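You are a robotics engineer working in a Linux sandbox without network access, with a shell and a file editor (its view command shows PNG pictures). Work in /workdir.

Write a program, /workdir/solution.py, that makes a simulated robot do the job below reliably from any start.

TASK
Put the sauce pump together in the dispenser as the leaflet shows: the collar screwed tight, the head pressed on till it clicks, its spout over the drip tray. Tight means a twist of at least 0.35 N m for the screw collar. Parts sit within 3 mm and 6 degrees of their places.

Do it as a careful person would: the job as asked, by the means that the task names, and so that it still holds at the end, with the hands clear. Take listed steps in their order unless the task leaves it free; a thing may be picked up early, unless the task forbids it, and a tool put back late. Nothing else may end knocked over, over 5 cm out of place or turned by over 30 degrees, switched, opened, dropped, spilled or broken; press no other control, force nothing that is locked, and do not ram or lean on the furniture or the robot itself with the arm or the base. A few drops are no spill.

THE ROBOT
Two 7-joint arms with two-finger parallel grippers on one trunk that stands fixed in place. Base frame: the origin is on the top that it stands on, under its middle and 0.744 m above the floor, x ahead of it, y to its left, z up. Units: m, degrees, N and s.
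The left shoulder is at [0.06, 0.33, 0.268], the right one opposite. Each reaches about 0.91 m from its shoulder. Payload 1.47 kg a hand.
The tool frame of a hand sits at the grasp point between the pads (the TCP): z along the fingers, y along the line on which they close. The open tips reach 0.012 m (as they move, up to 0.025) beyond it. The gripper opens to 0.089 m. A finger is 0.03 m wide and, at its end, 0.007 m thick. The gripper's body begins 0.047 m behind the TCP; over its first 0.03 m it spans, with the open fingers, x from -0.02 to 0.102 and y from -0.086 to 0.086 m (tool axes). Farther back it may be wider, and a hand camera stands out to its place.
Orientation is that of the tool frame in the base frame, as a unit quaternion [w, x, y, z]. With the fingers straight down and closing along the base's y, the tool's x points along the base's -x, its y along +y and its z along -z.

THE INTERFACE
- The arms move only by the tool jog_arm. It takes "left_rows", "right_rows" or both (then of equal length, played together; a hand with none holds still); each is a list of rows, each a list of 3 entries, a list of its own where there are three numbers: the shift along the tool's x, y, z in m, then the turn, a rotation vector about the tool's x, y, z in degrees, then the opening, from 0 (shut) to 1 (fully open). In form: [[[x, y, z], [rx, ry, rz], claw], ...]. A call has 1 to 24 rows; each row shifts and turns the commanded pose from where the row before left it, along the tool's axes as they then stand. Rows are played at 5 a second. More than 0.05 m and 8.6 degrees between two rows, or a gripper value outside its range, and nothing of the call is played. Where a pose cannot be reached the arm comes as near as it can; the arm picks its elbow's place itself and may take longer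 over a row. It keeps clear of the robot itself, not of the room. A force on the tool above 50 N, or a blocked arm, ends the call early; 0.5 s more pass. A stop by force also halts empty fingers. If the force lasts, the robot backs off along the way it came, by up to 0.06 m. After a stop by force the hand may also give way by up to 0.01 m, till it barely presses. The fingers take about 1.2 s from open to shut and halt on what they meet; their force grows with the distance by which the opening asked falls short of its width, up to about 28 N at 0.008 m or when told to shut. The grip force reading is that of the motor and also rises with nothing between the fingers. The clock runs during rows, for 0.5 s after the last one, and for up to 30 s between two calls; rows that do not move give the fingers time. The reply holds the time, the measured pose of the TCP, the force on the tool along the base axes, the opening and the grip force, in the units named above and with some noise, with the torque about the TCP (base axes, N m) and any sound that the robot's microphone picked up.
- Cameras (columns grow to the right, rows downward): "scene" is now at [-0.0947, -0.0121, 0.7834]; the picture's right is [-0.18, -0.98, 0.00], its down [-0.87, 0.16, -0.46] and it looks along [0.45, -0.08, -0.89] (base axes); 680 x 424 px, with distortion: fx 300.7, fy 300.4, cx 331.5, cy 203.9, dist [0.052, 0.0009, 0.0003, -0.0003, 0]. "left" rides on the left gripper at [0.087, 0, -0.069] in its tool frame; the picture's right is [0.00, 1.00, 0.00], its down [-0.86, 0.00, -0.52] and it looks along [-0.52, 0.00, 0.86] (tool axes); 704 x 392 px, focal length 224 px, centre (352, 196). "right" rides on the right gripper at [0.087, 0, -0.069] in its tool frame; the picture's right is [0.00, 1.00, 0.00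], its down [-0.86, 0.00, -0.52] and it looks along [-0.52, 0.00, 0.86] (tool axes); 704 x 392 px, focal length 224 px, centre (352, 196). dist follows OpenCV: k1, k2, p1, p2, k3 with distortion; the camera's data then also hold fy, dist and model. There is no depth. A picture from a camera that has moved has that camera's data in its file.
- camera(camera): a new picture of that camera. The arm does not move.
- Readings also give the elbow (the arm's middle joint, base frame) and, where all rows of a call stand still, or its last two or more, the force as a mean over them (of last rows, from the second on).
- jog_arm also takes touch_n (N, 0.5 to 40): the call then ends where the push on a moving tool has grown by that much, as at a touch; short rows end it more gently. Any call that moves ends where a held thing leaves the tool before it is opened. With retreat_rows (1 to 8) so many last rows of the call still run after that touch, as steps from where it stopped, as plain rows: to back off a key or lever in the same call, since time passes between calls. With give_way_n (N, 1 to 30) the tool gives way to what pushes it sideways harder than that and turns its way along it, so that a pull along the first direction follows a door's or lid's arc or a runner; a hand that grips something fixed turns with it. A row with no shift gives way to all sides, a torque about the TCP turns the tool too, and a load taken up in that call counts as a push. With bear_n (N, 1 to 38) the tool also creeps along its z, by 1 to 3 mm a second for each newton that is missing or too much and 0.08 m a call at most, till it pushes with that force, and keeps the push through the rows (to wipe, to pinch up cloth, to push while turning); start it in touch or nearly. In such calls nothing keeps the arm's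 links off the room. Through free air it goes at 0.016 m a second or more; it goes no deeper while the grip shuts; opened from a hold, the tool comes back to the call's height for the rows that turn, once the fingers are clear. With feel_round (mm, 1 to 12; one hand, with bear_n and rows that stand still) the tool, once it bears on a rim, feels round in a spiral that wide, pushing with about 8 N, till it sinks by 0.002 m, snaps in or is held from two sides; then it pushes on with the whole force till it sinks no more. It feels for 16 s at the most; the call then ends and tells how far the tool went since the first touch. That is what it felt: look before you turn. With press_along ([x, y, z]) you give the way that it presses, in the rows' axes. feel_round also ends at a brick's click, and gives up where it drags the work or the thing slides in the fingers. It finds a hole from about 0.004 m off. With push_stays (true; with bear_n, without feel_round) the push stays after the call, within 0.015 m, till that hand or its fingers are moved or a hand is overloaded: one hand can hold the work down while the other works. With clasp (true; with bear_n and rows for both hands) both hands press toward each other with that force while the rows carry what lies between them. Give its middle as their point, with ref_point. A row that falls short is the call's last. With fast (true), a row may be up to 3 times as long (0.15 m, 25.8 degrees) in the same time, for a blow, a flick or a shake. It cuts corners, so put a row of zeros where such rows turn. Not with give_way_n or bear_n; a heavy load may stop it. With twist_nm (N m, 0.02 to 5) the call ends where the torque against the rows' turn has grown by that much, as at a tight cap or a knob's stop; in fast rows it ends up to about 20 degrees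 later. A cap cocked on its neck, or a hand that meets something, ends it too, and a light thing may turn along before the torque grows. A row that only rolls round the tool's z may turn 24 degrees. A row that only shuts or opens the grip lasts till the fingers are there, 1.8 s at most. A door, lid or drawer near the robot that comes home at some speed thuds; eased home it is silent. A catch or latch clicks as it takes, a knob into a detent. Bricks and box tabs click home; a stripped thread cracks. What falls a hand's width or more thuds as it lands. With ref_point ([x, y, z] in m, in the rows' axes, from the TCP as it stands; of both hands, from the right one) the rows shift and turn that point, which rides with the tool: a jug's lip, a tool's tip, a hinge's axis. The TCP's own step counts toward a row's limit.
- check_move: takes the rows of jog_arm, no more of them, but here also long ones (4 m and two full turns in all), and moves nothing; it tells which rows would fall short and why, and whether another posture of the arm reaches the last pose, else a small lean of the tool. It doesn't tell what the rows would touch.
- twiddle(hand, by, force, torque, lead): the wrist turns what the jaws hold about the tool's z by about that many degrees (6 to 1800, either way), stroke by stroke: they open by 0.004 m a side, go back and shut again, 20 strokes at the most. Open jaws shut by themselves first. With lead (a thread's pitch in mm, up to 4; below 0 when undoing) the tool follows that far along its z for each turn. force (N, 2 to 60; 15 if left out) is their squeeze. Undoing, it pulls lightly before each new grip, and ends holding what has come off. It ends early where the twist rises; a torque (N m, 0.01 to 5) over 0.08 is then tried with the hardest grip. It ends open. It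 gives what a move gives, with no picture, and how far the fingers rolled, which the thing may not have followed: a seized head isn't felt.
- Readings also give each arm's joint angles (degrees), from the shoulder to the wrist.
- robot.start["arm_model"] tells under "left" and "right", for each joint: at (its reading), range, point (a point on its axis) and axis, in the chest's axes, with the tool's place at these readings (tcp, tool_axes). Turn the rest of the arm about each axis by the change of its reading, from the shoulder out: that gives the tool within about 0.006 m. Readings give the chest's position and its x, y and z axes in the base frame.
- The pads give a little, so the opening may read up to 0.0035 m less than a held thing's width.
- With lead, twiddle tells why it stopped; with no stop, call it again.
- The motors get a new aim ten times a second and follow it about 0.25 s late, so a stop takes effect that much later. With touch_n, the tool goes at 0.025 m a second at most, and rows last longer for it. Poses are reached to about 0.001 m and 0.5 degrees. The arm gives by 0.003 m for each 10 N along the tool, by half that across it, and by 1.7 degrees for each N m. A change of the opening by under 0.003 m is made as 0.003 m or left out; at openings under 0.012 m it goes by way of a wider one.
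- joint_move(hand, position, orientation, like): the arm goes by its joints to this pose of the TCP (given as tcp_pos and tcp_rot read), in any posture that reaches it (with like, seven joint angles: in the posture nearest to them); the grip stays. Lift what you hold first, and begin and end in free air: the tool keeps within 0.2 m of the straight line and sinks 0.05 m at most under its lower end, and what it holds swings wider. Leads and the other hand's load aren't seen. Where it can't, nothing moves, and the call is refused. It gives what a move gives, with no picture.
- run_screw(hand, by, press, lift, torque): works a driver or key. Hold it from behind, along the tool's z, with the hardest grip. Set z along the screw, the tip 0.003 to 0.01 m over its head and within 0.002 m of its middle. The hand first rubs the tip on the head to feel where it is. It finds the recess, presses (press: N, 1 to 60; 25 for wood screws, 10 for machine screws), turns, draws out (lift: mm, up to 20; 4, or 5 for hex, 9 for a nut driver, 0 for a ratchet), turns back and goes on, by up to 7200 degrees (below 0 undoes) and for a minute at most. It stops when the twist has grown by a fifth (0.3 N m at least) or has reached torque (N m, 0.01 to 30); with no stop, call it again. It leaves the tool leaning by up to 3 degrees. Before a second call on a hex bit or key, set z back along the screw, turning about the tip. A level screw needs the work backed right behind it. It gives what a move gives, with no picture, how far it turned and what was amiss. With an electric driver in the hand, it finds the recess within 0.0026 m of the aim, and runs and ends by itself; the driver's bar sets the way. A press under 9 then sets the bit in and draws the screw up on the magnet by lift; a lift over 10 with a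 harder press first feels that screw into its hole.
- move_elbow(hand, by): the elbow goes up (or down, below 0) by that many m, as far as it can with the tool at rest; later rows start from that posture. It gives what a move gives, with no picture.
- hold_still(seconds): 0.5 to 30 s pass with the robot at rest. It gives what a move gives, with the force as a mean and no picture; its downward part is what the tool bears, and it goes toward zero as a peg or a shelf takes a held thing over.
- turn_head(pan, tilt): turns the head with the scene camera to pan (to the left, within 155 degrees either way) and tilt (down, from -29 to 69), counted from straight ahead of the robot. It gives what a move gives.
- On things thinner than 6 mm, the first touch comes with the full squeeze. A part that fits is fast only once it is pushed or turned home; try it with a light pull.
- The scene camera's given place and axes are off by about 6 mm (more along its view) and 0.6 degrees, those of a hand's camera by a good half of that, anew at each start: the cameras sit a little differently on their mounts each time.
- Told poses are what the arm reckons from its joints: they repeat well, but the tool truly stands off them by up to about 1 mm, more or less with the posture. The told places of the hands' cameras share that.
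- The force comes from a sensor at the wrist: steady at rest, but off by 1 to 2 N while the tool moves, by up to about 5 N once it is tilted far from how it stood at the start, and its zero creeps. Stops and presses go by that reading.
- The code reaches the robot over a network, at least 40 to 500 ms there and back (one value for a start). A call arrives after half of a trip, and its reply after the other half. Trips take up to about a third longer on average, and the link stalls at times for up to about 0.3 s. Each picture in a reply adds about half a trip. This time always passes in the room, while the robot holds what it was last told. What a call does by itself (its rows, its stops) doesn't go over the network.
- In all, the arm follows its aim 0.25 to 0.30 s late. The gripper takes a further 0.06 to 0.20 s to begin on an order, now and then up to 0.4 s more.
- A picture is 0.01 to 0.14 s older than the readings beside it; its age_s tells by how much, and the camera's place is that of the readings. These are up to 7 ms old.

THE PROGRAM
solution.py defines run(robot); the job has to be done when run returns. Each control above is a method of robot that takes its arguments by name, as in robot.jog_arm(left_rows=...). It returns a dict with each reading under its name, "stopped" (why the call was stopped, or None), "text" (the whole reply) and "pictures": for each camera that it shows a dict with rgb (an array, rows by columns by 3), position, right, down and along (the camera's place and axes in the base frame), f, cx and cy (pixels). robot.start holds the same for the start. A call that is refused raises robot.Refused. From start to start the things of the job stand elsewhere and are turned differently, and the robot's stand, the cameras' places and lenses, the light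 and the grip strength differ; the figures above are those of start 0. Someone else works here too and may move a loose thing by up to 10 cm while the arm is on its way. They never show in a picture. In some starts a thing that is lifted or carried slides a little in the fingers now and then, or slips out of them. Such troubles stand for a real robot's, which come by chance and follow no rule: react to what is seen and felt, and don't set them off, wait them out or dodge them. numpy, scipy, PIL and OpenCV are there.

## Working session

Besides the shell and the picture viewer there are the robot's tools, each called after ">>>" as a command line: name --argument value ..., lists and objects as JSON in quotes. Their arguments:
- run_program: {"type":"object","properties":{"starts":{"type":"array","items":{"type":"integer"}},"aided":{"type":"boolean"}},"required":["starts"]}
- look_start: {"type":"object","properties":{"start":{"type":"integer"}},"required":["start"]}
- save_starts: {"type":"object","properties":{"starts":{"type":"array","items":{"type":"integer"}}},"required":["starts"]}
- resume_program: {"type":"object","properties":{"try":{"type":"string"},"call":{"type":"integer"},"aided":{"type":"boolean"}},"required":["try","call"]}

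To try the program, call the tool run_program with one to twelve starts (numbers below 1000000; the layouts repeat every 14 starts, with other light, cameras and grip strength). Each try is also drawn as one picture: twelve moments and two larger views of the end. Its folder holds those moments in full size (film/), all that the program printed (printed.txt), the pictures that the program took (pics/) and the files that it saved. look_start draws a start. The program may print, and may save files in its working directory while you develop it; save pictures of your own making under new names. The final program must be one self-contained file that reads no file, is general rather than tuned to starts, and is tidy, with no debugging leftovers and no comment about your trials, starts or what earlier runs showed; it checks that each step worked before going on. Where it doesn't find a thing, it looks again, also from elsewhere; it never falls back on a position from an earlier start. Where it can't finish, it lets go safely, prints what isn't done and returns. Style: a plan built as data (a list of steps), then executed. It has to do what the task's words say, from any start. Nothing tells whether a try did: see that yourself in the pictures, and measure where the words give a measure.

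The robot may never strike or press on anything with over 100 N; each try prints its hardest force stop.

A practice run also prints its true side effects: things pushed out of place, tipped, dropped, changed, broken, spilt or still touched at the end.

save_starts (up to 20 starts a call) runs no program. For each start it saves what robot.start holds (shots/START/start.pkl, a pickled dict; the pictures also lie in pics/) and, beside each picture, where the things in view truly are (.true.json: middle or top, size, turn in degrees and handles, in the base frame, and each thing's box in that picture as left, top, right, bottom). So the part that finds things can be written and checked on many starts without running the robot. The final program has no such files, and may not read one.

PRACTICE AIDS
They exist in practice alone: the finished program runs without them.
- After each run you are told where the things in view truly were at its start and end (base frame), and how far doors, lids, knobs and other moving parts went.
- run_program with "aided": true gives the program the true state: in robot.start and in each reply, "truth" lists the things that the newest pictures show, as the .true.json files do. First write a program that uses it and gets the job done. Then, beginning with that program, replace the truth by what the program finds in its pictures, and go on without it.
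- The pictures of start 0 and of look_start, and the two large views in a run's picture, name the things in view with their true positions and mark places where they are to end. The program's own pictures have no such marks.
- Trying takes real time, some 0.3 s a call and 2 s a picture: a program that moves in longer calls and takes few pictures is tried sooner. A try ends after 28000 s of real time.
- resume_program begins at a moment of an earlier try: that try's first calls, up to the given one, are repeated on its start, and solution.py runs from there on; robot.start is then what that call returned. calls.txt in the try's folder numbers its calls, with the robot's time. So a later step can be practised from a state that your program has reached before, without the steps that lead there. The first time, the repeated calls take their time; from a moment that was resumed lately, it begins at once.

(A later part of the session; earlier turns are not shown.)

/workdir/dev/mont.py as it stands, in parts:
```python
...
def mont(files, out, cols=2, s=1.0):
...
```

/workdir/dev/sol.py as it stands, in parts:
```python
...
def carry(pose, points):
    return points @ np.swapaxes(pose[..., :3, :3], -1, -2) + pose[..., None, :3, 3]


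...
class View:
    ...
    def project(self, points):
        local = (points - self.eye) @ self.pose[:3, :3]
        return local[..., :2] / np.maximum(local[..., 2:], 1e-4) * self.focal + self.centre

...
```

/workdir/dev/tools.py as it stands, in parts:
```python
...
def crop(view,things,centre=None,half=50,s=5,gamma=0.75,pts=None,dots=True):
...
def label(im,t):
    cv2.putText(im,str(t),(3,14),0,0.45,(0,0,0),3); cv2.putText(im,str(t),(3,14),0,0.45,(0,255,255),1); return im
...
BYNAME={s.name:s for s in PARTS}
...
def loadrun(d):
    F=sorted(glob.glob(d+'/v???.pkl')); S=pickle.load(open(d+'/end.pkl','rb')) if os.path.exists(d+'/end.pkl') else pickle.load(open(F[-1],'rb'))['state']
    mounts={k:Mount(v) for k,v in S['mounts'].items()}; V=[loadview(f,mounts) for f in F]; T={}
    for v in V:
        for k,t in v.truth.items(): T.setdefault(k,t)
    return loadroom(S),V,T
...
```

```bash
cd /workdir && cat src/70_errands.py src/72_finding.py src/75_survey.py
```

```text
# ---------------------------------------------------------------- choosing grasps

FINGER_PLAY = 0.014  # how much wider than a part the fingers come down
SPINS = span(0, 345, 15)
LIFT = 0.1


@dataclass(frozen=True)
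class Part:
    """How a part is held and where it goes.  Heights are above the dispenser's plate."""
    shape: Shape
    width: float  # where it is gripped
    depth: float  # how far the fingertips go below its top
    entry: float  # the height of its foot where it meets the pump
    engaged: float  # the height of its foot below which it has surely gone in
    seat: float  # the height of its foot when it is in place
    ledge: float  # the height of what is then under the fingertips
    tilt: float  # how far the fingers may slant when they put it in

    @property
    def opening(self):
        return self.width + FINGER_PLAY

    def seated(self, room, rise=0.0):
        return Thing(self.shape, room.dispenser.pose @ shift((self.seat + rise) * Z))

    def grasp(self, spin, tilt, lying=False):
        """The tool's pose in the part's frame, and how far the fingertips stay above its foot."""
        side, angle = (1 if tilt >= 0 else -1), np.radians(abs(tilt))
        aside, depth = min(0.015 * np.cos(angle), 0.002 / max(np.tan(angle), 1e-6)), self.depth
        if lying:
            more = max(0, 0.03 * np.cos(angle) - self.width / 2 + 0.0015 - aside)
            aside, depth = aside + more, depth + more * np.tan(angle)
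        corner = shift((side * aside, 0, self.shape.height - depth))
        pad = shift((side * 0.015, 0, -fingertip(self.width)))
        return turn(Z, spin) @ corner @ DOWN @ turn(Y, tilt) @ pad, self.shape.height - depth


@dataclass
class Errand:
    """One hand's way of taking a part from where it is to a place."""
    cost: float
    hand: Hand
    thing: Thing
    grasp: np.ndarray  # the tool in the part's frame
    lift: np.ndarray  # from the grasp to where the hand hovers
    departure: np.ndarray  # the posture in which it hovers there
    place: np.ndarray  # the part's pose where it is let go
    arrival: np.ndarray  # the posture in which it hovers over that


def way_out(room, thing):
    """The lift, as upright as may be, on which a part keeps clear of what is round it."""
    balls = filling(thing.shape)
    balls[:, :3] = carry(thing.pose, balls[:, :3])
    robot = np.vstack([MAST_BALLS, *(plate.pose[:, 3] * (1, 1, 0, 0) + capsule(*LINKS[0][1:])
                                     for plate in room.footplates)])
    lifts = patch(0.04, 0.02) + LIFT * Z
    path = balls + np.pad(lifts[:, None, None] * span(0.1, 1, 0.1)[:, None, None], [(0, 0)] * 3 + [(0, 1)])
    gap = np.minimum(room.distance(path[..., :3], [thing.shape]) - path[..., 3], gaps(path, robot))
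    cost = np.exp(-gap.min(2) / 0.004).sum(1) + 20 * np.linalg.norm(lifts[:, :2], axis=1)
    return lifts[cost.argmin()]


def blindness(hand, thing, poses):
    """The share of a part that other things hide from the camera of a hand in each pose."""
    others = [other for other in hand.rig.room.things if other.shape is not thing.shape
              and other.distance(thing.middle[None])[0] < 0.11]
    points = carry(thing.pose, thing.shape.corners[::7])
    eyes = np.repeat((poses @ hand.mount.pose)[:, :3, 3], len(points), axis=0)
    hidden = np.zeros(len(eyes), bool)
    for other in others:
        hidden |= other.hides(np.tile(points, (len(poses), 1)), eyes)
    return hidden.reshape(len(poses), -1).mean(1)


def takings(hand, part, thing, tilt):
    """The ways for a hand to take the part with the fingers at a tilt, as errands with no end yet."""
    lying = lean(thing.pose) > 45
    if lying:
        spins = [heading(-thing.pose[2]) + (180 if tilt > 0 else 0)] if abs(tilt) >= 30 else []
    else:
        spins = SPINS if part.shape is not HEAD else (-20, 0, 20, 160, 180, 200)
    if len(spins) == 0:
        return []
    grasps = np.array([part.grasp(spin, tilt, lying)[0] for spin in spins])
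    lift = way_out(hand.rig.room, thing)
    costs, departures = hand.approaches(thing.pose @ grasps, lift, part.opening)
    costs += 3 * blindness(hand, thing, shift(0.03 * Z) @ thing.pose @ grasps) + (tilt / 25) ** 2
    return [Errand(cost + 0.002 * sweep(departure, hand.posture), hand, thing, grasp, lift, departure,
                   None, None)
            for cost, grasp, departure in zip(costs, grasps, departures) if np.isfinite(cost)]


def completed(errands, part, places, rise):
    """The best of the errands (of one hand and tilt) when they end at one of the places."""
    if not errands:
        return None
    hand, grasps = errands[0].hand, np.array([errand.grasp for errand in errands])
    if part.shape is HEAD:
        places = np.array([[place] * len(errands) for place in places])
        poses = places @ grasps
    else:
        poses = (places[:, None] @ turn(Z, SPINS) @ grasps[0]).reshape(-1, 1, 4, 4)
        places = poses @ inverse(grasps)
    costs, arrivals = hand.approaches(poses.reshape(-1, 4, 4), rise * Z, part.opening)
    arrivals = np.broadcast_to(arrivals.reshape(*poses.shape[:2], 7), (*places.shape[:2], 7))
    costs = (costs.reshape(poses.shape[:2]) + [errand.cost for errand in errands]
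             + 0.002 * sweep(arrivals, np.array([errand.departure for errand in errands])))
    best = np.unravel_index(costs.argmin(), costs.shape)
    if not np.isfinite(costs[best]):
        return None
    return replace(errands[best[1]], cost=costs[best], place=places[best], arrival=arrivals[best])


def best_errand(rig, part, thing, ending, steepest):
    """The cheapest errand for a part, steeper tilts being tried only while they may pay."""
    things = [thing]
    if lean(thing.pose) > 45 and part.shape in (SPRING, RING):
        things.append(Thing(thing.shape, thing.pose @ shift(thing.shape.height * Z) @ turn(X, 180)))
    best = None
    for tilt in sorted((-60, -45, -30, -20, -10, 0, 10, 20, 30, 45, 60), key=abs):
        if abs(tilt) > steepest or (best and best.cost < 4 + (tilt / 12) ** 2):
            break
        for hand, variant in itertools.product(rig.hands, things):
            errand = completed(takings(hand, part, variant, tilt), part,
                               *ending(part.grasp(0, tilt, lean(thing.pose) > 45)[1]))
            if errand and (best is None or errand.cost < best.cost):
                best = errand
    return best


def errand_to_pump(rig, part, thing):
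    """The best way to take the part straight to the dispenser, if there is one."""
    def ending(free_length):
        foot = max(part.seat, part.ledge + 0.0025 - free_length)
        return part.seated(rig.room, foot - part.seat).pose[None], part.entry + 0.03 - foot

    return best_errand(rig, part, thing, ending, part.tilt)


def errand_to_relay(rig, part, thing):
    """The best way to stand the part on a free spot from which it can go to the dispenser."""
    room = rig.room
    spots = room.cells(0.05, border=0.08)
    raised = np.c_[spots + 0.06 * Z, np.zeros(len(spots))]
    robot = np.vstack([MAST_BALLS, *(hand.column for hand in rig.hands)])
    free = np.minimum(room.distance(spots + 0.01 * Z), gaps(raised, robot) - 0.04) > 0.06
    spots = spots[free]
    reaches = np.array([np.linalg.norm((spots - hand.base)[:, :2], axis=1) for hand in rig.hands])
    costs = abs(reaches - 0.4).max(0) + 0.2 * np.linalg.norm(spots - thing.middle, axis=1)
    for spot in spots[np.argsort(costs)[:24:3]]:
        places = shift(spot) @ turn(Z, span(0, 315, 45) if part.shape is HEAD else [0])
        errand = best_errand(rig, part, thing, lambda _: (places, LIFT), 60)
        if errand and errand_to_pump(rig, part, Thing(part.shape, errand.place)):
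            return errand
    return None


PARTS = {part.shape: part for part in (
    Part(BARREL, width=.0384, depth=.011, entry=.11, engaged=.022, seat=.0175, ledge=.11, tilt=60),
    Part(BALL, width=.014, depth=.0115, entry=.1245, engaged=.13, seat=.049, ledge=.1245, tilt=45),
    Part(SPRING, width=.022, depth=.012, entry=.1245, engaged=.112, seat=.064, ledge=.1245, tilt=60),
    Part(PLUNGER, width=.012, depth=.028, entry=.1245, engaged=.1225, seat=.106, ledge=.1245, tilt=30),
    Part(COLLAR, width=.0507, depth=.014, entry=.1715, engaged=.111, seat=.1, ledge=.0945, tilt=20),
    Part(RING, width=.0243, depth=.011, entry=.1715, engaged=.131, seat=.128, ledge=.128, tilt=45),
    Part(HEAD, width=.0359, depth=.012, entry=.1715, engaged=.174, seat=.16, ledge=.142, tilt=20))}
# ---------------------------------------------------------------- finding the parts

TILE = 0.03
CAP = Shape("head without its spout", HEAD.solids[:2])
# The least likeness that is believed; the parts that are surest to tell come first.
BELIEF = {RING: .27, HEAD: .25, COLLAR: .33, BARREL: .28, PLUNGER: .29, SPRING: .42, BALL: .45}
# How far each part may lean when it is not upright and at rest.
FALLEN = {HEAD: (82, 180), RING: (90,), COLLAR: (90, 180), BARREL: (86.3, 180), PLUNGER: (97.7,),
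          SPRING: (90,), BALL: ()}


def likeness(thing, views, offsets=IN_PLACE):
    """How well the views bear out a part, shifted by each offset."""
    if thing.shape in (BALL, SPRING):
        return sparkle(thing, views, offsets, 0.8)
    edges = support(thing, views, offsets, 0.6)
    if thing.shape in (RING, HEAD, CAP):
        return edges * np.minimum(verdure(thing, views, offsets) / 0.5, 1)
    return edges


def facing(views, point, count=4):
    """The views that show a place best."""
    def distance(view):
        return np.linalg.norm(point - view.eye)

    views = sorted((view for view in views if view.shows(point + patch(0.015, 0.015)).sum() > 2),
                   key=distance)
    return [view for view in views[:count] if distance(view) < min(0.52, distance(views[0]) + 0.12)]


def in_plain_sight(thing, views, distance):
    """Whether one of the views shows nearly all of the thing from no farther than the distance."""
    return any(np.linalg.norm(thing.middle - view.eye) < distance
               and view.shows(view.outline(thing)[0]).mean() > 0.75 for view in views)


def stirred_tiles(room, views, height):
    """The tiles of the counter over which the views agree on something at a height, surest first."""
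    cells = room.cells(0.006, border=0.02) + (height + 0.003) * Z
    votes = np.zeros((2, len(cells)))
    for view in views:
        reach = min(0.015 * view.focal[0] / (view.eye[2] - cells[0, 2]), 30)
        stir, shown = view.read(view.stir(reach), cells)
        weight = shown * sharpness(np.linalg.norm(cells - view.eye, axis=1))
        votes += [weight * stir, weight]
    votes = votes[0] / (votes[1] + 0.1) - 0.4
    tiles, which = np.unique(np.rint(cells[votes > 0, :2] / TILE), axis=0, return_inverse=True)
    tiles = tiles[np.argsort(-np.bincount(which.ravel(), votes[votes > 0] ** 2))]
    return np.c_[tiles * TILE, np.full(len(tiles), room.top)]


def settled(room, thing):
    """The part set down on the floor under it."""
    return thing.moved(shift((room.floor(thing.middle) - thing.corners[:, 2].min()) * Z))


def swivelled(thing, axis, angles):
    """The thing turned by each angle about an axis through its middle."""
    return [thing.moved(shift(thing.middle) @ turn(axis, angle) @ shift(-thing.middle))
            for angle in angles]


def pinned(room, thing, views, reach=0.004):
    """A part fitted to the views from near its pose, and its likeness."""
    views = facing(views, thing.middle + thing.shape.height / 2 * Z)
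    turns = [0] if lean(thing.pose) < 5 and thing.shape is not HEAD else span(-12, 12, 4)
    for step in (reach / 4, 0.0004):
        things = [settled(room, turned) for turned in swivelled(thing, Z, turns)]
        thing, _ = search(things, views, patch(4 * step, step), likeness)
        turns = turns[::2] / 4 if len(turns) > 1 else turns
    if thing.shape not in (BALL, SPRING):
        thing = align(thing, views, slack(.001, .001, .0003, rz=2), reaches=(2, 1.5, 1.5))
    return thing, likeness(thing, views)[0]


def resting(shape, slope):
    """A part about the origin that leans by slope; the head, for a start, without its spout."""
    model = CAP if shape is HEAD else shape
    return Thing(model, turn(Y, slope) @ shift(-model.height / 2 * Z))


def spotted(room, shape, slope, views, tiles):
    """The best pose on the tiles for a part that leans by slope, and its likeness."""
    headings = range(0, 180 if shape in (RING, SPRING) else 360, 15) if slope % 180 else [0]
    found = [(None, 0)]
    for tile in tiles:
        thing = settled(room, resting(shape, slope).moved(shift(tile)))
        near = facing(views, thing.middle + np.ptp(thing.corners[:, 2]) / 2 * Z, 3)
        found.append(search(swivelled(thing, Z, headings), near, patch(TILE / 2, 0.003), likeness))
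    found.sort(key=lambda entry: -entry[1])
    for k, (thing, score) in enumerate(found[:3]):
        if score > 0.5 * BELIEF[shape]:
            if shape is HEAD:
                spouts = swivelled(Thing(HEAD, thing.pose), thing.pose[:3, 2], range(0, 360, 5))
                thing, _ = search(spouts, facing(views, thing.middle), patch(0.002, 0.002))
            found[k] = pinned(room, thing, views)
    return max(found[:3], key=lambda entry: entry[1])


def sought(room, shape, slopes, views):
    """The best pose anywhere in the views for a part at one of the slopes, and its likeness."""
    found = [(None, 0)]
    for slope in slopes:
        tiles = stirred_tiles(room, views, np.ptp(resting(shape, slope).corners[:, 2]) - 0.003)
        found.append(spotted(room, shape, slope, views, tiles[:12] if slope else tiles))
    thing, score = max(found, key=lambda entry: entry[1])
    if score > BELIEF[shape] and 0 in slopes:
        for slope in FALLEN[shape]:
            other, rival = spotted(room, shape, slope, views, [thing.middle])
            if rival > 1.1 * score:
                thing, score = other, rival
    return thing, score


def blank_out(room, views, spared):
    """Blanks out in the views all that is known, but for the spared parts."""
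    for view in views:
        view.uncover()
        for thing in [*room.things, Thing(FITTINGS, room.dispenser.pose)]:
            if thing.shape not in spared:
                view.cover(thing)


def recognise(room, views, shapes):
    """Searches the views for those parts: gives the ones that are sure, and guesses at the rest."""
    blank_out(room, views, shapes)
    sure, guesses = {}, {}
    for fallen, shape in itertools.product((False, True), BELIEF):
        if shape in shapes and shape not in sure:
            thing, score = sought(room, shape, FALLEN[shape] if fallen else [0], views)
            log("   sought", shape.name, thing and int(lean(thing.pose)), round(score, 2), thing and thing.middle)  #dbg
            if score > BELIEF[shape] and in_plain_sight(thing, views, 0.32 * (score / BELIEF[shape]) ** 0.5):
                sure[shape] = thing
                for view in views:
                    view.cover(thing)
            elif score > 0.75 * BELIEF[shape]:
                guesses.setdefault(shape, thing)
    return sure, [thing for shape, thing in guesses.items() if shape not in sure]


def review(room, views, target):
    """Brings the parts near new views up to date; tells whether the target part was seen."""
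    doubted = set()
    for shape, thing in room.loose.items():
        blank_out(room, views, [shape])
        if shape is target or in_plain_sight(thing, views[-1:], 0.3):
            fitted, score = pinned(room, thing, views)
            log("   review", shape.name, round(score, 2), ((fitted.middle - thing.middle) * 1000).round(1), wrong(fitted))  #dbg
            if score < 0.9 * BELIEF[shape]:
                doubted.add(shape)
            elif shape is target:
                room.loose[shape] = fitted
    for shape, thing in recognise(room, views[-1:], doubted)[0].items():
        if np.linalg.norm(thing.middle - room.loose[shape].middle) < 0.15:
            room.loose[shape] = thing
            doubted.remove(shape)
    return target not in doubted
# ---------------------------------------------------------------- looking round

LOOK_HEIGHT = 0.21
MOST_VIEWS = 16


def sharpness(distance):
    """How surely a hand camera would show the smallest part from a distance."""
    return np.clip((0.52 - distance) / 0.2, 0, 1)


def unblocked(room, eye, points, balls):
    """Which points neither the furniture nor the robot's balls hide from the eye."""
    rays, middles = points - eye, balls[:, :3] - eye
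    along = np.clip(unit(rays) @ middles.T, 0, np.linalg.norm(rays, axis=1)[:, None])
    free = (unit(rays)[:, None] * along[..., None] - middles) ** 2 @ np.ones(3) > balls[:, 3] ** 2
    return free.all(1) & ~np.any([thing.hides(points, eye) for thing in room.furniture], axis=0)


def plan_lookouts(rig):
    """Gives each hand the postures from which it can safely look down on the counter."""
    places = shift(rig.room.cells(0.08) + LOOK_HEIGHT * Z)
    poses = (places[:, None] @ turn(Z, span(0, 315, 45)) @ DOWN).reshape(-1, 4, 4)
    for hand in rig.hands:
        postures, _ = hand.postures(poses, swings=[0])
        spare = hand.room_to_spare(postures, FULL_OPENING, level=rig.room.clutter, alone=True)
        apart = np.linalg.norm((hand.tool(postures)[:, :3, 3] - hand.other.base)[:, :2], axis=1)
        hand.lookouts = postures[(spare.min(1) > ROUTE_MARGIN) & (apart > 0.25)
                                 & (hand.strain(postures) < 0.5)]


def best_lookouts(hand, points, worth, earlier):
    """The hand's lookouts with their merit: what they show of the points, from a new side."""
    cameras = hand.tool(hand.lookouts) @ hand.mount.pose
    x, y, z = np.moveaxis(carry(inverse(cameras), points), -1, 0)
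    framed = (abs(x) < 1.3 * z) & (abs(y + 0.1 * z) < 0.66 * z)
    gains = worth * framed * sharpness(np.sqrt(x * x + y * y + z * z))
    gains /= (1 + sweep(hand.lookouts, hand.posture) / 250 + hand.misgiving(hand.lookouts))[:, None]
    for view in earlier:
        change = np.linalg.norm((cameras - view.pose)[:, :3] @ (0, 0.1, 0, 1), axis=1)
        gains *= np.minimum(change / 0.12, 1)[:, None]
    found = []
    for k in np.argsort(-gains.sum(1))[:120]:
        near, posture = gains[k] > 0, hand.lookouts[k]
        free = unblocked(hand.rig.room, cameras[k, :3, 3], points[near], hand.blinds(posture))
        found.append((gains[k, near] @ free, hand, posture))
    return found


def look_at(hands, points, worth, earlier):
    """Takes the best new view of the points that one of the hands can get to."""
    options = [entry for hand in hands for entry in best_lookouts(hand, points, worth, earlier)]
    for _, hand, posture in sorted(options, key=lambda entry: -entry[0])[:24:4]:
        try:
            hand.visit(posture)
            return hand.look()
        except Setback as setback:
            print(f"Going to look: {setback}.")
    raise Setback("no hand can get to a place to look from")


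def calibrate(hand):
    """Finds the camera's true place from the fingers and from views of the dispenser."""
    room, views = hand.rig.room, []
    points = carry(room.dispenser.pose, np.vstack([SCREWS + 0.004 * Z, circle(0.113, 0.06, 8)]))
    for _ in range(3):
        views.append(look_at([hand], points, 1, views))
        if len(views) == 1:
            centre_on_fingers(views[0])
            room.dispenser, _ = refit(room.dispenser, views)
        room.dispenser = align(room.dispenser, views, slack(.01, .01, .01, rz=2), calibrate=True)
        for view in views:
            view.uncover()
        log("   calibrate", hand.name, fmt(inverse(NOMINAL) @ hand.mount.pose), fmt(room.dispenser.pose), support(room.dispenser, views))  #dbg
    return views


def survey(rig, wanted, centre, spread, views):
    """Looks round, nearer the centre first, until the wanted parts are found for sure."""
    room, guesses = rig.room, []
    cells = room.cells(0.03, border=0.015) + 0.012 * Z
    for _ in range(MOST_VIEWS):
        if views:
            sure, guesses = recognise(room, views, wanted)
            room.loose.update(sure)
            wanted = wanted - set(sure)
            if not wanted:
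                return
        points = np.vstack([cells, *(thing.middle for thing in guesses)])
        worth = np.exp(-np.linalg.norm(points - centre, axis=1) / spread)
        guessed = np.arange(len(points)) >= len(cells)
        worth[guessed] = 0.1 * worth.sum()
        for view in views:
            seen = view.shows(points) * sharpness(np.linalg.norm(points - view.eye, axis=1))
            worth *= 1 - np.where(guessed, 0.6, 0.95) * seen
        views.append(look_at(rig.hands, points, worth, views))
    raise Setback("I cannot find the " + ", ".join(shape.name for shape in wanted))
```

```bash
cd /workdir && cat src/80_handling.py dev/tail_common.py dev/tail_a.py dev/tools.py dev/build.py dev/par.sh
```

```text
# ---------------------------------------------------------------- handling the parts

TOUCH = 4  # N
PUSHES = (14, 24, 34, 40)  # N
NUDGES = np.vstack([IN_PLACE, circle(0, 0.0012, 4), carry(turn(Z, 45), circle(0, 0.0024, 4))])


def holds(hand):
    """Makes sure that the part is still between the fingers."""
    shape = hand.load.shape
    if hand.width < 0.6 * PARTS[shape].width - 0.002:
        hand.rig.room.lost[shape] = hand.load.moved(hand.pose).middle
        hand.load = None
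        raise Setback(f"the {shape.name} has slipped out of the fingers")


def carried(hand):
    return hand.load.moved(hand.pose)


def bring(hand, pose, pace=0.025, **stops):
    """Moves the held part in a straight line to a pose; tells why it stopped early, if it did."""
    stopped = hand.glide(pose @ inverse(hand.load.pose), pace, **stops)
    holds(hand)
    return stopped


def size_up(hand, errand, views):
    """Takes a closer look at the part, and gives the pose in which to grasp it."""
    room, shape = hand.rig.room, errand.thing.shape
    views.append(hand.look())
    if not review(room, views, shape):
        room.lost[shape] = room.loose.pop(shape).middle
        raise Setback(f"the {shape.name} is not where it was")
    thing = room.loose[shape]
    if np.linalg.norm(thing.corners - errand.thing.corners, axis=1).max() > 0.012:
        raise Setback(f"the {shape.name} has moved")
    return thing.pose @ errand.grasp


def pick_up(errand):
    """Goes to the part, checks on it twice on the way down, grips it and lifts it."""
    hand, part = errand.hand, PARTS[errand.thing.shape]
    room, views = hand.rig.room, []
    room.loose[part.shape] = errand.thing
    hand.open_to(part.opening)
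    hand.visit(errand.departure, errand.arrival)
    grasp = size_up(hand, errand, views)
    hand.glide(shift(errand.lift * (part.depth + 0.015) / LIFT) @ grasp)
    grasp = size_up(hand, errand, views)
    hand.glide(shift(errand.lift * (part.depth + 0.004) / LIFT) @ grasp)
    hand.glide(grasp, touch_n=TOUCH)
    if hand.pose[2, 3] > grasp[2, 3] + 0.003:
        raise Setback(f"the fingers met something on their way to the {part.shape.name}")
    hand.open_to(0)
    log("   gripped", part.shape.name, hand.width, hand.reading("grasp_force"), hand.reading("force"))  #dbg
    if abs(hand.width - part.width) > 0.004:
        hand.open_to(part.opening)
        raise Setback(f"the fingers did not close on the {part.shape.name}")
    load = room.loose.pop(part.shape).moved(inverse(hand.pose))
    hand.load = load.moved(shift(-(load.middle @ Y) * Y))
    bring(hand, shift(0.012 * unit(errand.lift)) @ carried(hand).pose, 0.006)
    bring(hand, shift(errand.lift * 0.88) @ carried(hand).pose)


def regard(hand):
    """Finds out from a picture how the part now sits in the fingers, and where the dispenser is."""
    room, view = hand.rig.room, hand.look()
    holds(hand)
    thing = carried(hand)
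    log("   in hand", wrong(thing, hand.pose), hand.width)  #dbg
    if thing.shape not in (BALL, SPRING):
        thing = align(thing, [view], slack(x=.002, y=.0003, z=.002, rx=.3, ry=2, rz=2), hand.pose[:3, :3])
    log("   fitted ", wrong(thing, hand.pose), likeness(thing, [view]))  #dbg
    hand.load = thing.moved(inverse(hand.pose))
    for screen in (thing, *room.fitted.values()):
        view.cover(screen, 0.001)
    before = room.dispenser  #dbg
    room.dispenser = align(room.dispenser, [view], slack(.002, .002, .001, rz=0.3))
    log("   dispenser", ((room.dispenser.middle - before.middle) * 1000).round(1), support(room.dispenser, [view]))  #dbg


def foot_height(hand):
    """How high over the dispenser's plate the held part's foot is."""
    return hand.rig.room.dispenser.local(carried(hand).pose[:3, 3])[2]


def on_axis(hand, place, height):
    """The place's pose, but on the pump's axis and with the foot at a height."""
    return frame(place[:3, :3], carry(hand.rig.room.dispenser.pose, height * Z[None])[0])


def lowest_foot(hand, part):
    """How low the part's foot can go before the fingertips near what is under them."""
    tips = carry(hand.pose, fingers(round(hand.width, 3)).corners)
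    room_below = hand.rig.room.dispenser.local(tips)[:, 2].min() - part.ledge - 0.002
    return foot_height(hand) - room_below


def lower_in(hand, part, place):
    """Lowers the part along the pump's axis till it rests, nudging it if it catches on a rim."""
    for nudge in NUDGES:
        bring(hand, shift(nudge) @ on_axis(hand, place, part.entry + 0.004), 0.015)
        goal = max(lowest_foot(hand, part), part.seat - 0.002)
        for height in np.linspace(part.entry + 0.004, goal, 2 + int((part.entry - goal) / 0.04)):
            if bring(hand, shift(nudge) @ on_axis(hand, place, height), touch_n=TOUCH):
                break
        log("   lowered to", round(foot_height(hand), 4), "of", goal, part.engaged)  #dbg
        if foot_height(hand) < max(part.engaged, goal + 0.0015):
            return
        bring(hand, shift(0.004 * Z) @ carried(hand).pose)
    raise Setback(f"the {part.shape.name} does not go in")


def let_go(hand, part):
    """Opens the fingers and draws them straight up, clear of the part."""
    hand.open_to(part.opening)
    hand.rise(part.depth + 0.008, 0.012)


def drop_in(hand, part, place):
    lower_in(hand, part, place)


def push_home(hand, part, place):
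    """Pushes the part down harder and harder till it is at its seat or clicks."""
    lower_in(hand, part, place)
    hand.rig.sounds.clear()
    for force in PUSHES:
        bring(hand, on_axis(hand, place, part.seat - 0.002 - 0.0003 * force), 0.003, touch_n=force)
        log("   pushed", force, round(foot_height(hand), 4))  #dbg
        if hand.rig.sounds or foot_height(hand) < part.seat + 0.001:
            return


def fetch(rig, part):
    """Brings the part, upright in a hand, over the dispenser; gives the errand."""
    room = rig.room
    for _ in range(3):
        if part.shape not in room.loose:
            survey(rig, {part.shape}, room.lost.pop(part.shape, room.dispenser.middle), 0.1, [])
        thing = room.loose[part.shape]
        direct = errand_to_pump(rig, part, thing)
        errand = direct or errand_to_relay(rig, part, thing)
        if errand is None:
            raise Setback(f"no hand can take the {part.shape.name} where it lies")
        log("errand", part.shape.name, errand.hand.name, bool(direct), round(errand.cost, 1), errand.departure.round(), errand.arrival.round())  #dbg
        pick_up(errand)
        errand.hand.travel(errand.arrival)
        holds(errand.hand)
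        if direct:
            return errand
        set_down(errand.hand, errand.place)
    raise Setback(f"the {part.shape.name} cannot be brought to the dispenser")


def set_down(hand, place):
    """Stands the held part on the counter at the place below it."""
    part = PARTS[hand.load.shape]
    bring(hand, shift(0.012 * Z) @ place)
    bring(hand, shift(-0.01 * Z) @ place, 0.003, touch_n=TOUCH)
    hand.rig.room.loose[part.shape] = settled(hand.rig.room, carried(hand))
    let_go(hand, part)
    hand.rise(LIFT - part.depth)
import pickle, time
np.set_printoptions(precision=4, suppress=True, linewidth=200)
NOMINAL=frame(Rotation.from_matrix(np.array([[0,1,0],[-0.8563,0,-0.5165],[-0.5165,0,0.8563]]).T).as_matrix(),[0.087,0,-0.069])
def fmt(T): return (T[:3,3]*1000).round(1).tolist(),Rotation.from_matrix(T[:3,:3]).as_rotvec(degrees=True).round(2).tolist()
COUNT=[0]; TAG=['']; TRUTH={}
def state(rig):
    r=rig.room
    return dict(dispenser=r.dispenser.pose.copy(),leaflet=r.leaflet and r.leaflet.pose.copy(),stand=r.stand and r.stand.pose.copy(),loose={k.name:t.pose.copy() for k,t in r.loose.items()},fitted={k.name:t.pose.copy() for k,t in r.fitted.items()},mounts={h.name:h.mount.pose.copy() for h in rig.hands},bases=[h.base for h in rig.hands])
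def record(hand, view, reply):
    pic=dict(reply['pictures'][hand.name]); pic['png']=cv2.imencode('.png',pic.pop('rgb'))[1]
    for t in reply.get('truth',[]): TRUTH[t['name']]=t
    pickle.dump(dict(pic=pic,hand=hand.name,carrier=view.carrier,balls=view.balls,width=view.width,truth=reply.get('truth'),tag=TAG[0],load=hand.load and (hand.load.shape.name,hand.load.pose.copy()),state=state(hand.rig),time=hand.rig.reply['time']),open('v%03d.pkl'%COUNT[0],'wb'))
    log('   picture',COUNT[0],hand.name,TAG[0],'t=%.0f'%hand.rig.reply['time'],'cpu=%.0f'%time.process_time())
    COUNT[0]+=1
_print=print
def log(*a):
    with open('log.txt','a') as f: _print(*a,file=f)
def print(*a):
    _print(*a); log('>>',*a)
NAMES={'pump barrel':BARREL,'valve ball':BALL,'pump spring':SPRING,'pump plunger':PLUNGER,'portion ring':RING,'screw collar':COLLAR,'pump head':HEAD}
def wrong(thing, pose=np.eye(4)):
    for n,t in TRUTH.items():
        if NAMES.get(n) is thing.shape:
            c=thing.corners; lo,hi=thing.shape.corners.min(0),thing.shape.corners.max(0); mid=carry(thing.pose,((lo+hi)/2)[None])[0]
            if thing.shape is HEAD: mid=carry(thing.pose,np.array([[.0345,0,.0145]]))[0]
            return 'err',((mid-t['centre'])@pose[:3,:3]*1000).round(1).tolist(),'lean %.1f/%s'%(lean(thing.pose),t['tilt']),'yaw %.0f'%wrap(heading(thing.pose[:3,0])-t['yaw']+90) if thing.shape is HEAD else ''
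def begin(robot):
    rig=Rig(robot); view=rig.overview()
    dispenser,s=find_dispenser(view)
    room=rig.room=Room(dispenser,[h.base for h in rig.hands])
    room.leaflet,s=find_leaflet(room,[view]); room.stand,s=find_stand(room,[view])
    plan_lookouts(rig); views=[]; TAG[0]='survey'
    for h in rig.hands: views+=calibrate(h)
    room.leaflet,a=refit(room.leaflet,views,pallor); room.stand,b=refit(room.stand,views); log('furniture',a,b)
    survey(rig,set(PARTS),room.dispenser.middle,0.3,views)
    for t in room.loose.values(): log('found',t.shape.name,wrong(t))
    return rig
def run(robot):
    rig=begin(robot); room=rig.room
    for sh in (BARREL,BALL,SPRING,PLUNGER,COLLAR):
        part=PARTS[sh]
        for attempt in range(3):
            try:
                TAG[0]='pick '+sh.name; e=fetch(rig,part); h=e.hand
                TAG[0]='hand '+sh.name; regard(h)
                (push_home if sh is PLUNGER else drop_in)(h,part,e.place)
                TAG[0]='end '+sh.name; h.look()
                if sh is COLLAR:
                    pickle.dump(state(rig),open('end.pkl','wb')); return
                let_go(h,part); room.fitted[sh]=part.seated(room)
                h.rise(0.02); TAG[0]='check '+sh.name; h.look(); log('seated',wrong(room.fitted[sh]))
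                if sh in (BARREL,BALL,SPRING):
                    eye=(h.pose@h.mount.pose)[:3,3]; h.glide(shift((room.dispenser.middle-eye)*(1,1,0))@h.pose); TAG[0]='bore '+sh.name; h.look()
                break
            except Setback as x:
                print('SETBACK',x)
                for h in rig.hands:
                    if h.load: return
                    if h.pose[2,3]<room.top+.14: h.rise(room.top+.15-h.pose[2,3])
import sys,pickle,glob,json,time,os
sys.path.insert(0,'/workdir/dev')
import build; open('/workdir/dev/sol.py','w').write(build.text(True))
from sol import *
from mont import mont
import sol; sol.log=lambda *a:None
np.set_printoptions(precision=4,suppress=True,linewidth=170)
def toolpose(L,h):
    w,x,y,z=L[h+'_tcp_rot']; return frame(Rotation.from_quat([x,y,z,w]).as_matrix(),L[h+'_tcp_pos'])
NOMINAL=frame(Rotation.from_matrix(np.array([[0,1,0],[-0.8563,0,-0.5165],[-0.5165,0,0.8563]]).T).as_matrix(),[0.087,0,-0.069])
def oldview(f,h,mount):
    D=pickle.load(open(f,'rb')); L=D['last']
    return View(D['pic'],toolpose(L,h),mount,np.zeros((0,4)),L[h+'_gripper_width'])
def crop(view,things,centre=None,half=50,s=5,gamma=0.75,pts=None,dots=True):
    if centre is None: centre=view.project(things[0].middle)
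    if np.isscalar(half): half=(half,half)
    o=np.array(centre)-half; M=np.array([[s,0,-o[0]*s],[0,s,-o[1]*s]],float)
    im=cv2.warpAffine(view.rgb[:,:,::-1].copy(),M,(int(2*half[0]*s),int(2*half[1]*s)),flags=cv2.INTER_CUBIC); im=(255*(im/255.)**gamma).astype(np.uint8)
    P=[] if pts is None else [pts]
    for t in things:
        p,n=view.outline(t); P.append(p[view.shows(p)])
    if dots and P:
        for u in (view.project(np.vstack(P))-o)*s:
            if abs(u).max()<1e4: cv2.circle(im,(int(u[0]*8),int(u[1]*8)),8 if s>1.5 else 5,(255,0,255),-1,cv2.LINE_AA,3)
    return im
def label(im,t):
    cv2.putText(im,str(t),(3,14),0,0.45,(0,0,0),3); cv2.putText(im,str(t),(3,14),0,0.45,(0,255,255),1); return im
def fmt(T): return (T[:3,3]*1000).round(1).tolist(),Rotation.from_matrix(T[:3,:3]).as_rotvec(degrees=True).round(2).tolist()
NAMES={'pump barrel':BARREL,'valve ball':BALL,'pump spring':SPRING,'pump plunger':PLUNGER,'portion ring':RING,'screw collar':COLLAR,'pump head':HEAD,'drying stand':STAND,'sauce pump leaflet':LEAFLET}
def true_thing(t):
    sh=NAMES[t['name']]; c=np.array(t['centre'],float); yaw=t['yaw']
    if sh is HEAD: yaw-=90; c-=0.0345*turn(Z,yaw)[:3,0]
    if sh is BALL or t['tilt']<20: return Thing(sh,shift(c-Z*sh.height/2)@turn(Z,yaw))
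    return Thing(sh,shift(c)@turn(Z,yaw)@turn(Y,90)@shift(-Z*sh.height/2))
def truths(s):
    T={}
    top=None
    for k in [s]+[k for k in SHOTS if k%14==s%14]:
      for c in ('scene','left','right'):
        for t in json.load(open(f'/workdir/shots/{k}/pics/000_{c}.true.json'))['things']:
            if t['name'] in NAMES: T.setdefault(NAMES[t['name']].name,true_thing(t))
    return T
M0=Mount(NOMINAL@twist(np.r_[-.0061,-.0008,-.0018,np.radians([.02,.24,.13])]))
M32=Mount(NOMINAL@twist(np.r_[.0008,.0039,-.0026,np.radians([.14,.21,.08])]))
def startview(s):
    D=pickle.load(open(f'/workdir/shots/{s}/start.pkl','rb')); arms={h:Arm(D['arm_model'][h],np.array(D['chest position'])) for h in('left','right')}
    balls=np.vstack([MAST_BALLS]+[a.balls(np.array(D[h+'_joint angles']),FULL_OPENING)[0] for h,a in arms.items()])
    p=D['pictures']['scene']; return View(p,told_pose(p),Mount(np.eye(4)),balls+[0,0,0,.008]),arms,D
SHOTS=sorted(int(s) for s in os.listdir('/workdir/shots'))
class FakeRobot:
    class Refused(Exception): pass
    def __init__(s,D): s.start=D; s.state=dict(D); s.n=0
    def joint_move(s,hand,position,orientation,like):
        s.state=dict(s.state); s.state.update({hand+'_joint angles':like,hand+'_tcp_pos':position,hand+'_tcp_rot':orientation,'stopped':None}); s.n+=1; return s.state
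def fakerig(s):
    v,arms,D=startview(s); rig=Rig(FakeRobot(D)); T=truths(s); lay=pickle.load(open('/workdir/dev/layouts_raw.pkl','rb'))
    P=np.mean([lay[k] for k in lay if k%14==s%14],0); P=shift([P[0,3],P[1,3],T['leaflet'].pose[2,3]+.003])@turn(Z,heading(P[:3,0]))
    rig.room=room=Room(Thing(DISPENSER,P),[h.base for h in rig.hands]); room.leaflet=T['leaflet']; room.stand=T.get('drying stand') or find_stand(room,[v])[0]
    room.loose={t.shape:t for t in T.values() if t.shape in PARTS}
    for t in room.loose.values():
        if lean(t.pose)<45: t.pose[2,3]=room.floor(t.pose[:3,3])
    return rig
BYNAME={s.name:s for s in PARTS}
def loadroom(S):
    room=Room(Thing(DISPENSER,S['dispenser'].copy()),S['bases'])
    if S['leaflet'] is not None: room.leaflet=Thing(LEAFLET,S['leaflet'].copy())
    if S['stand'] is not None: room.stand=Thing(STAND,S['stand'].copy())
    room.loose={BYNAME[k]:Thing(BYNAME[k],v.copy()) for k,v in S['loose'].items()}; room.fitted={BYNAME[k]:Thing(BYNAME[k],v.copy()) for k,v in S['fitted'].items()}
    return room
def loadview(f,mounts=None):
    D=pickle.load(open(f,'rb')); pic=D['pic']; pic['rgb']=cv2.imdecode(pic['png'],1)
    m=mounts[D['hand']] if mounts else Mount(D['state']['mounts'][D['hand']].copy())
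    if int(f.split('runs/')[1][:3])<=16: D['balls'][:,3]+=np.where((D['balls'][:,3]>.005)&(D['balls'][:,3]<.016),.0053,0)
    v=View(pic,D['carrier'],m,D['balls'],D['width']); v.D=D; v.truth={NAMES[t['name']]:true_thing(t) for t in D['truth'] or [] if t['name'] in NAMES}; return v
def loadrun(d):
    F=sorted(glob.glob(d+'/v???.pkl')); S=pickle.load(open(d+'/end.pkl','rb')) if os.path.exists(d+'/end.pkl') else pickle.load(open(F[-1],'rb'))['state']
    mounts={k:Mount(v) for k,v in S['mounts'].items()}; V=[loadview(f,mounts) for f in F]; T={}
    for v in V:
        for k,t in v.truth.items(): T.setdefault(k,t)
    return loadroom(S),V,T
SURVEYS=sorted(glob.glob('/workdir/runs/01[456]_start*'),key=lambda d:int(d.split('start')[-1])%14)
import glob,sys,re
def text(debug=True):
    parts=[]
    for f in sorted(glob.glob('/workdir/src/*.py')):
        L=open(f).read().rstrip('\n').split('\n')
        if not debug: L=[l for l in L if not l.rstrip().endswith('#dbg')]
        parts.append('\n'.join(L))
    return '\n\n\n'.join(parts)+'\n'
if __name__=='__main__':
    mode=sys.argv[1] if len(sys.argv)>1 else 'dev'
    if mode=='final': open('/workdir/solution.py','w').write(text(False))
    else:
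        t=text(True); open('/workdir/dev/sol.py','w').write(t)
        if mode!='lib': open('/workdir/solution.py','w').write(t+'\n\n'+open('/workdir/dev/tail_common.py').read()+'\n'+open('/workdir/dev/tail_%s.py'%mode).read())
export OMP_NUM_THREADS=1; cd /workdir; python dev/build.py lib; (python $1 0 1 2 3 4 5 6 > /tmp/a.txt 2>&1 & sleep 1; python $1 7 8 9 10 11 12 13 > /tmp/b.txt 2>&1; wait); cat /tmp/a.txt /tmp/b.txt | cut -c1-${2:-220}
```

```bash
cd /workdir && grep -v -E "travel|calibrate|sought" runs/017_start17/log.txt | grep -E "errand|in hand|fitted|dispenser|lowered|pushed|seated|gripped|stopped|>>" | cut -c1-190; ls runs/017_start17; tail -5 runs/017_start17/calls.txt | cut -c1-300; cat runs/017_start17/printed.txt | tail -20
```

```text
errand barrel left True 2.0 [ 44.  24.  33.  93. -14.  67.   5.] [57. 35.  0. 64. -0. 81.  5.]
   gripped barrel 0.0376 27.4 [0.1 0.7 0.3]
   in hand ('err', [0.5, -0.3, 0.7], 'lean 0.2/0', '') 0.0376
   fitted  ('err', [0.5, -0.2, 0.2], 'lean 0.5/0', '') [0.3762]
   dispenser [ 1.4 -0.3 -0.1] [0.5493]
   lowered to 0.0179 of 0.01659216543582301 0.022
seated ('err', [0.2, -0.2, -0.9], 'lean 0.0/0', '')
errand ball left True 2.2 [ 46.  31.  35. 100.  -9.  54.  97.] [ 54.  33.  -0.  80.  11.  64. 103.]
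   gripped ball 0.0141 28.1 [0.2 0.3 0.1]
   in hand ('err', [0.1, -0.1, 0.8], 'lean 0.5/7', '') 0.0141
   fitted  ('err', [0.1, -0.1, 0.8], 'lean 0.5/7', '') [0.7324]
   dispenser [-0.8  0.9  0. ] [0.4683]
   lowered to 0.1245 of 0.1244356707742039 0.13
seated ('err', [0.4, 1.7, 0.2], 'lean 0.0/45', '')
errand spring right True 2.3 [ 17.  14.   0. 114.  -0.  52.  47.] [ 20. -18.  -0. 139.   0.  58.  41.]
   gripped spring 0.0213 27.8 [ 0.4  0.1 -0.2]
   in hand ('err', [-1.5, -0.2, 0.6], 'lean 0.3/0', '') 0.0213
   fitted  ('err', [-1.5, -0.2, 0.6], 'lean 0.3/0', '') [0.5733]
   dispenser [-0.8 -0.3 -0.6] [0.4581]
   lowered to 0.0972 of 0.0969720630595576 0.112
seated ('err', [-1.4, 0.4, -1.5], 'lean 0.0/0', '')
errand plunger right True 1.9 [ 30.   6.   0. 123.  -0.  51. -15.] [ 20. -18.  -0. 139.   0.  59. -19.]
   gripped plunger 0.0122 28.3 [ 0.4  0.4 -0.2]
   in hand ('err', [0.1, -0.4, 1.4], 'lean 0.2/0', '') 0.0122
   fitted  ('err', [-0.6, -0.3, 1.4], 'lean 0.9/0', '') [0.1383]
   dispenser [-0.5  0.3 -0.2] [0.4037]
   glide [-0.5  0.1 24.4] off [ 0.4 -0.1 15.5] [ 0.   0.1 -0.1] F [ 0.3  0.2 -1.3] q [ 19. -16.   1. 143.   1.  52. -19.] stopped in row 1 (right hand): the force on the tool changed 
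   lowered to 0.1195 of 0.104 0.1225
   pushed 14 0.106
seated ('err', [-1.9, -0.3, -1.9], 'lean 0.0/0', '')
errand collar right True 2.6 [-13. -22.  -0. 155.   1.  57.   2.] [ 17. -12.  -0. 128.   4.  73.  23.]
   gripped collar 0.0513 26.9 [-0.3  0.8  3.6]
   in hand ('err', [-0.4, -0.6, 2.1], 'lean 0.3/0', '') 0.0513
   fitted  ('err', [0.8, -0.7, 0.3], 'lean 1.2/0', '') [0.5065]
   dispenser [ 0.5  0.  -0.5] [0.4544]
   glide [ 7.1  0.4 38.1] off [ 0.9 -0.6 11.2] [-0.2 -0.1 -0.2] F [ 3.3 -0.8  0.7] q [ 17.  -4.   0. 136.   5.  58.  21.] stopped in row 2 (right hand): the force on the tool changed 
   lowered to 0.1092 of 0.098 0.111
calls.txt
end.pkl
film
film.png
log.txt
pics
printed.txt
solution.py
v000.pkl
v001.pkl
v002.pkl
v003.pkl
v004.pkl
v005.pkl
v006.pkl
v007.pkl
v008.pkl
v009.pkl
v010.pkl
v011.pkl
v012.pkl
v013.pkl
v014.pkl
v015.pkl
v016.pkl
v017.pkl
v018.pkl
v019.pkl
v020.pkl
v021.pkl
v022.pkl
v023.pkl
v024.pkl
v025.pkl
v026.pkl
v027.pkl
v028.pkl
v029.pkl
v030.pkl
v031.pkl
v032.pkl
v033.pkl
173 231.1 s jog_arm
174 233.5 s jog_arm
175 235.7 s jog_arm
176 236.7 s jog_arm
177 236.9 s camera
```

```bash
cd /workdir && cat > dev/t19.py <<'EOF'
from tools import *
ims=[]
for d in sys.argv[2:]:
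    room,V,T=loadrun(d)
    for v in V:
        if v.D['tag'].split()[0] in sys.argv[1].split(','):
            sh=BYNAME[v.D['tag'].split(' ',1)[1]]
            c=v.project(carry(room.dispenser.pose,np.array([[0,0,.13]]))[0]) if not v.D['tag'].startswith('hand') else v.project(v.carrier[:3,3]+.02*v.carrier[:3,2])
            ims.append(label(crop(v,[],c,half=75,s=2,dots=False),v.D['tag']))
cv2.imwrite('v/a.png',mont(ims,5))
EOF
cat dev/mont.py; python dev/t19.py hand,end,check,bore runs/017_start4
```

```text
import sys, cv2, numpy as np
def mont(files, out, cols=2, s=1.0):
    ims=[cv2.imread(f) if isinstance(f,str) else f for f in files]
    ims=[cv2.resize(i,None,fx=s,fy=s,interpolation=cv2.INTER_AREA if s<1 else cv2.INTER_CUBIC) for i in ims]
    h=max(i.shape[0] for i in ims); w=max(i.shape[1] for i in ims)
    rows=(len(ims)+cols-1)//cols
    M=np.zeros((rows*h,cols*w,3),np.uint8)
    for k,i in enumerate(ims):
        M[k//cols*h:k//cols*h+i.shape[0],k%cols*w:k%cols*w+i.shape[1]]=i
    cv2.imwrite(out,M)
if __name__=='__main__':
    mont(sys.argv[4:],sys.argv[1],int(sys.argv[2]),float(sys.argv[3]))Traceback (most recent call last):
  File "/workdir/dev/t19.py", line 10, in <module>
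    cv2.imwrite('v/a.png',mont(ims,5))
                          ~~~~^^^^^^^
  File "/workdir/dev/mont.py", line 10, in mont
    cv2.imwrite(out,M)
    ~~~~~~~~~~~^^^^^^^
cv2.error: OpenCV(4.12.0) :-1: error: (-5:Bad argument) in function 'imwrite'
> Overload resolution failed:
>  - Expected 'filename' to be a str or path-like object
>  - Expected 'filename' to be a str or path-like object
```

```bash
cd /workdir && sed -i "s|cv2.imwrite('v/a.png',mont(ims,5))|mont(ims,'v/a.png',5)|" dev/t19.py && python dev/t19.py hand,end,check,bore runs/017_start4
```

```text
(no output)
```

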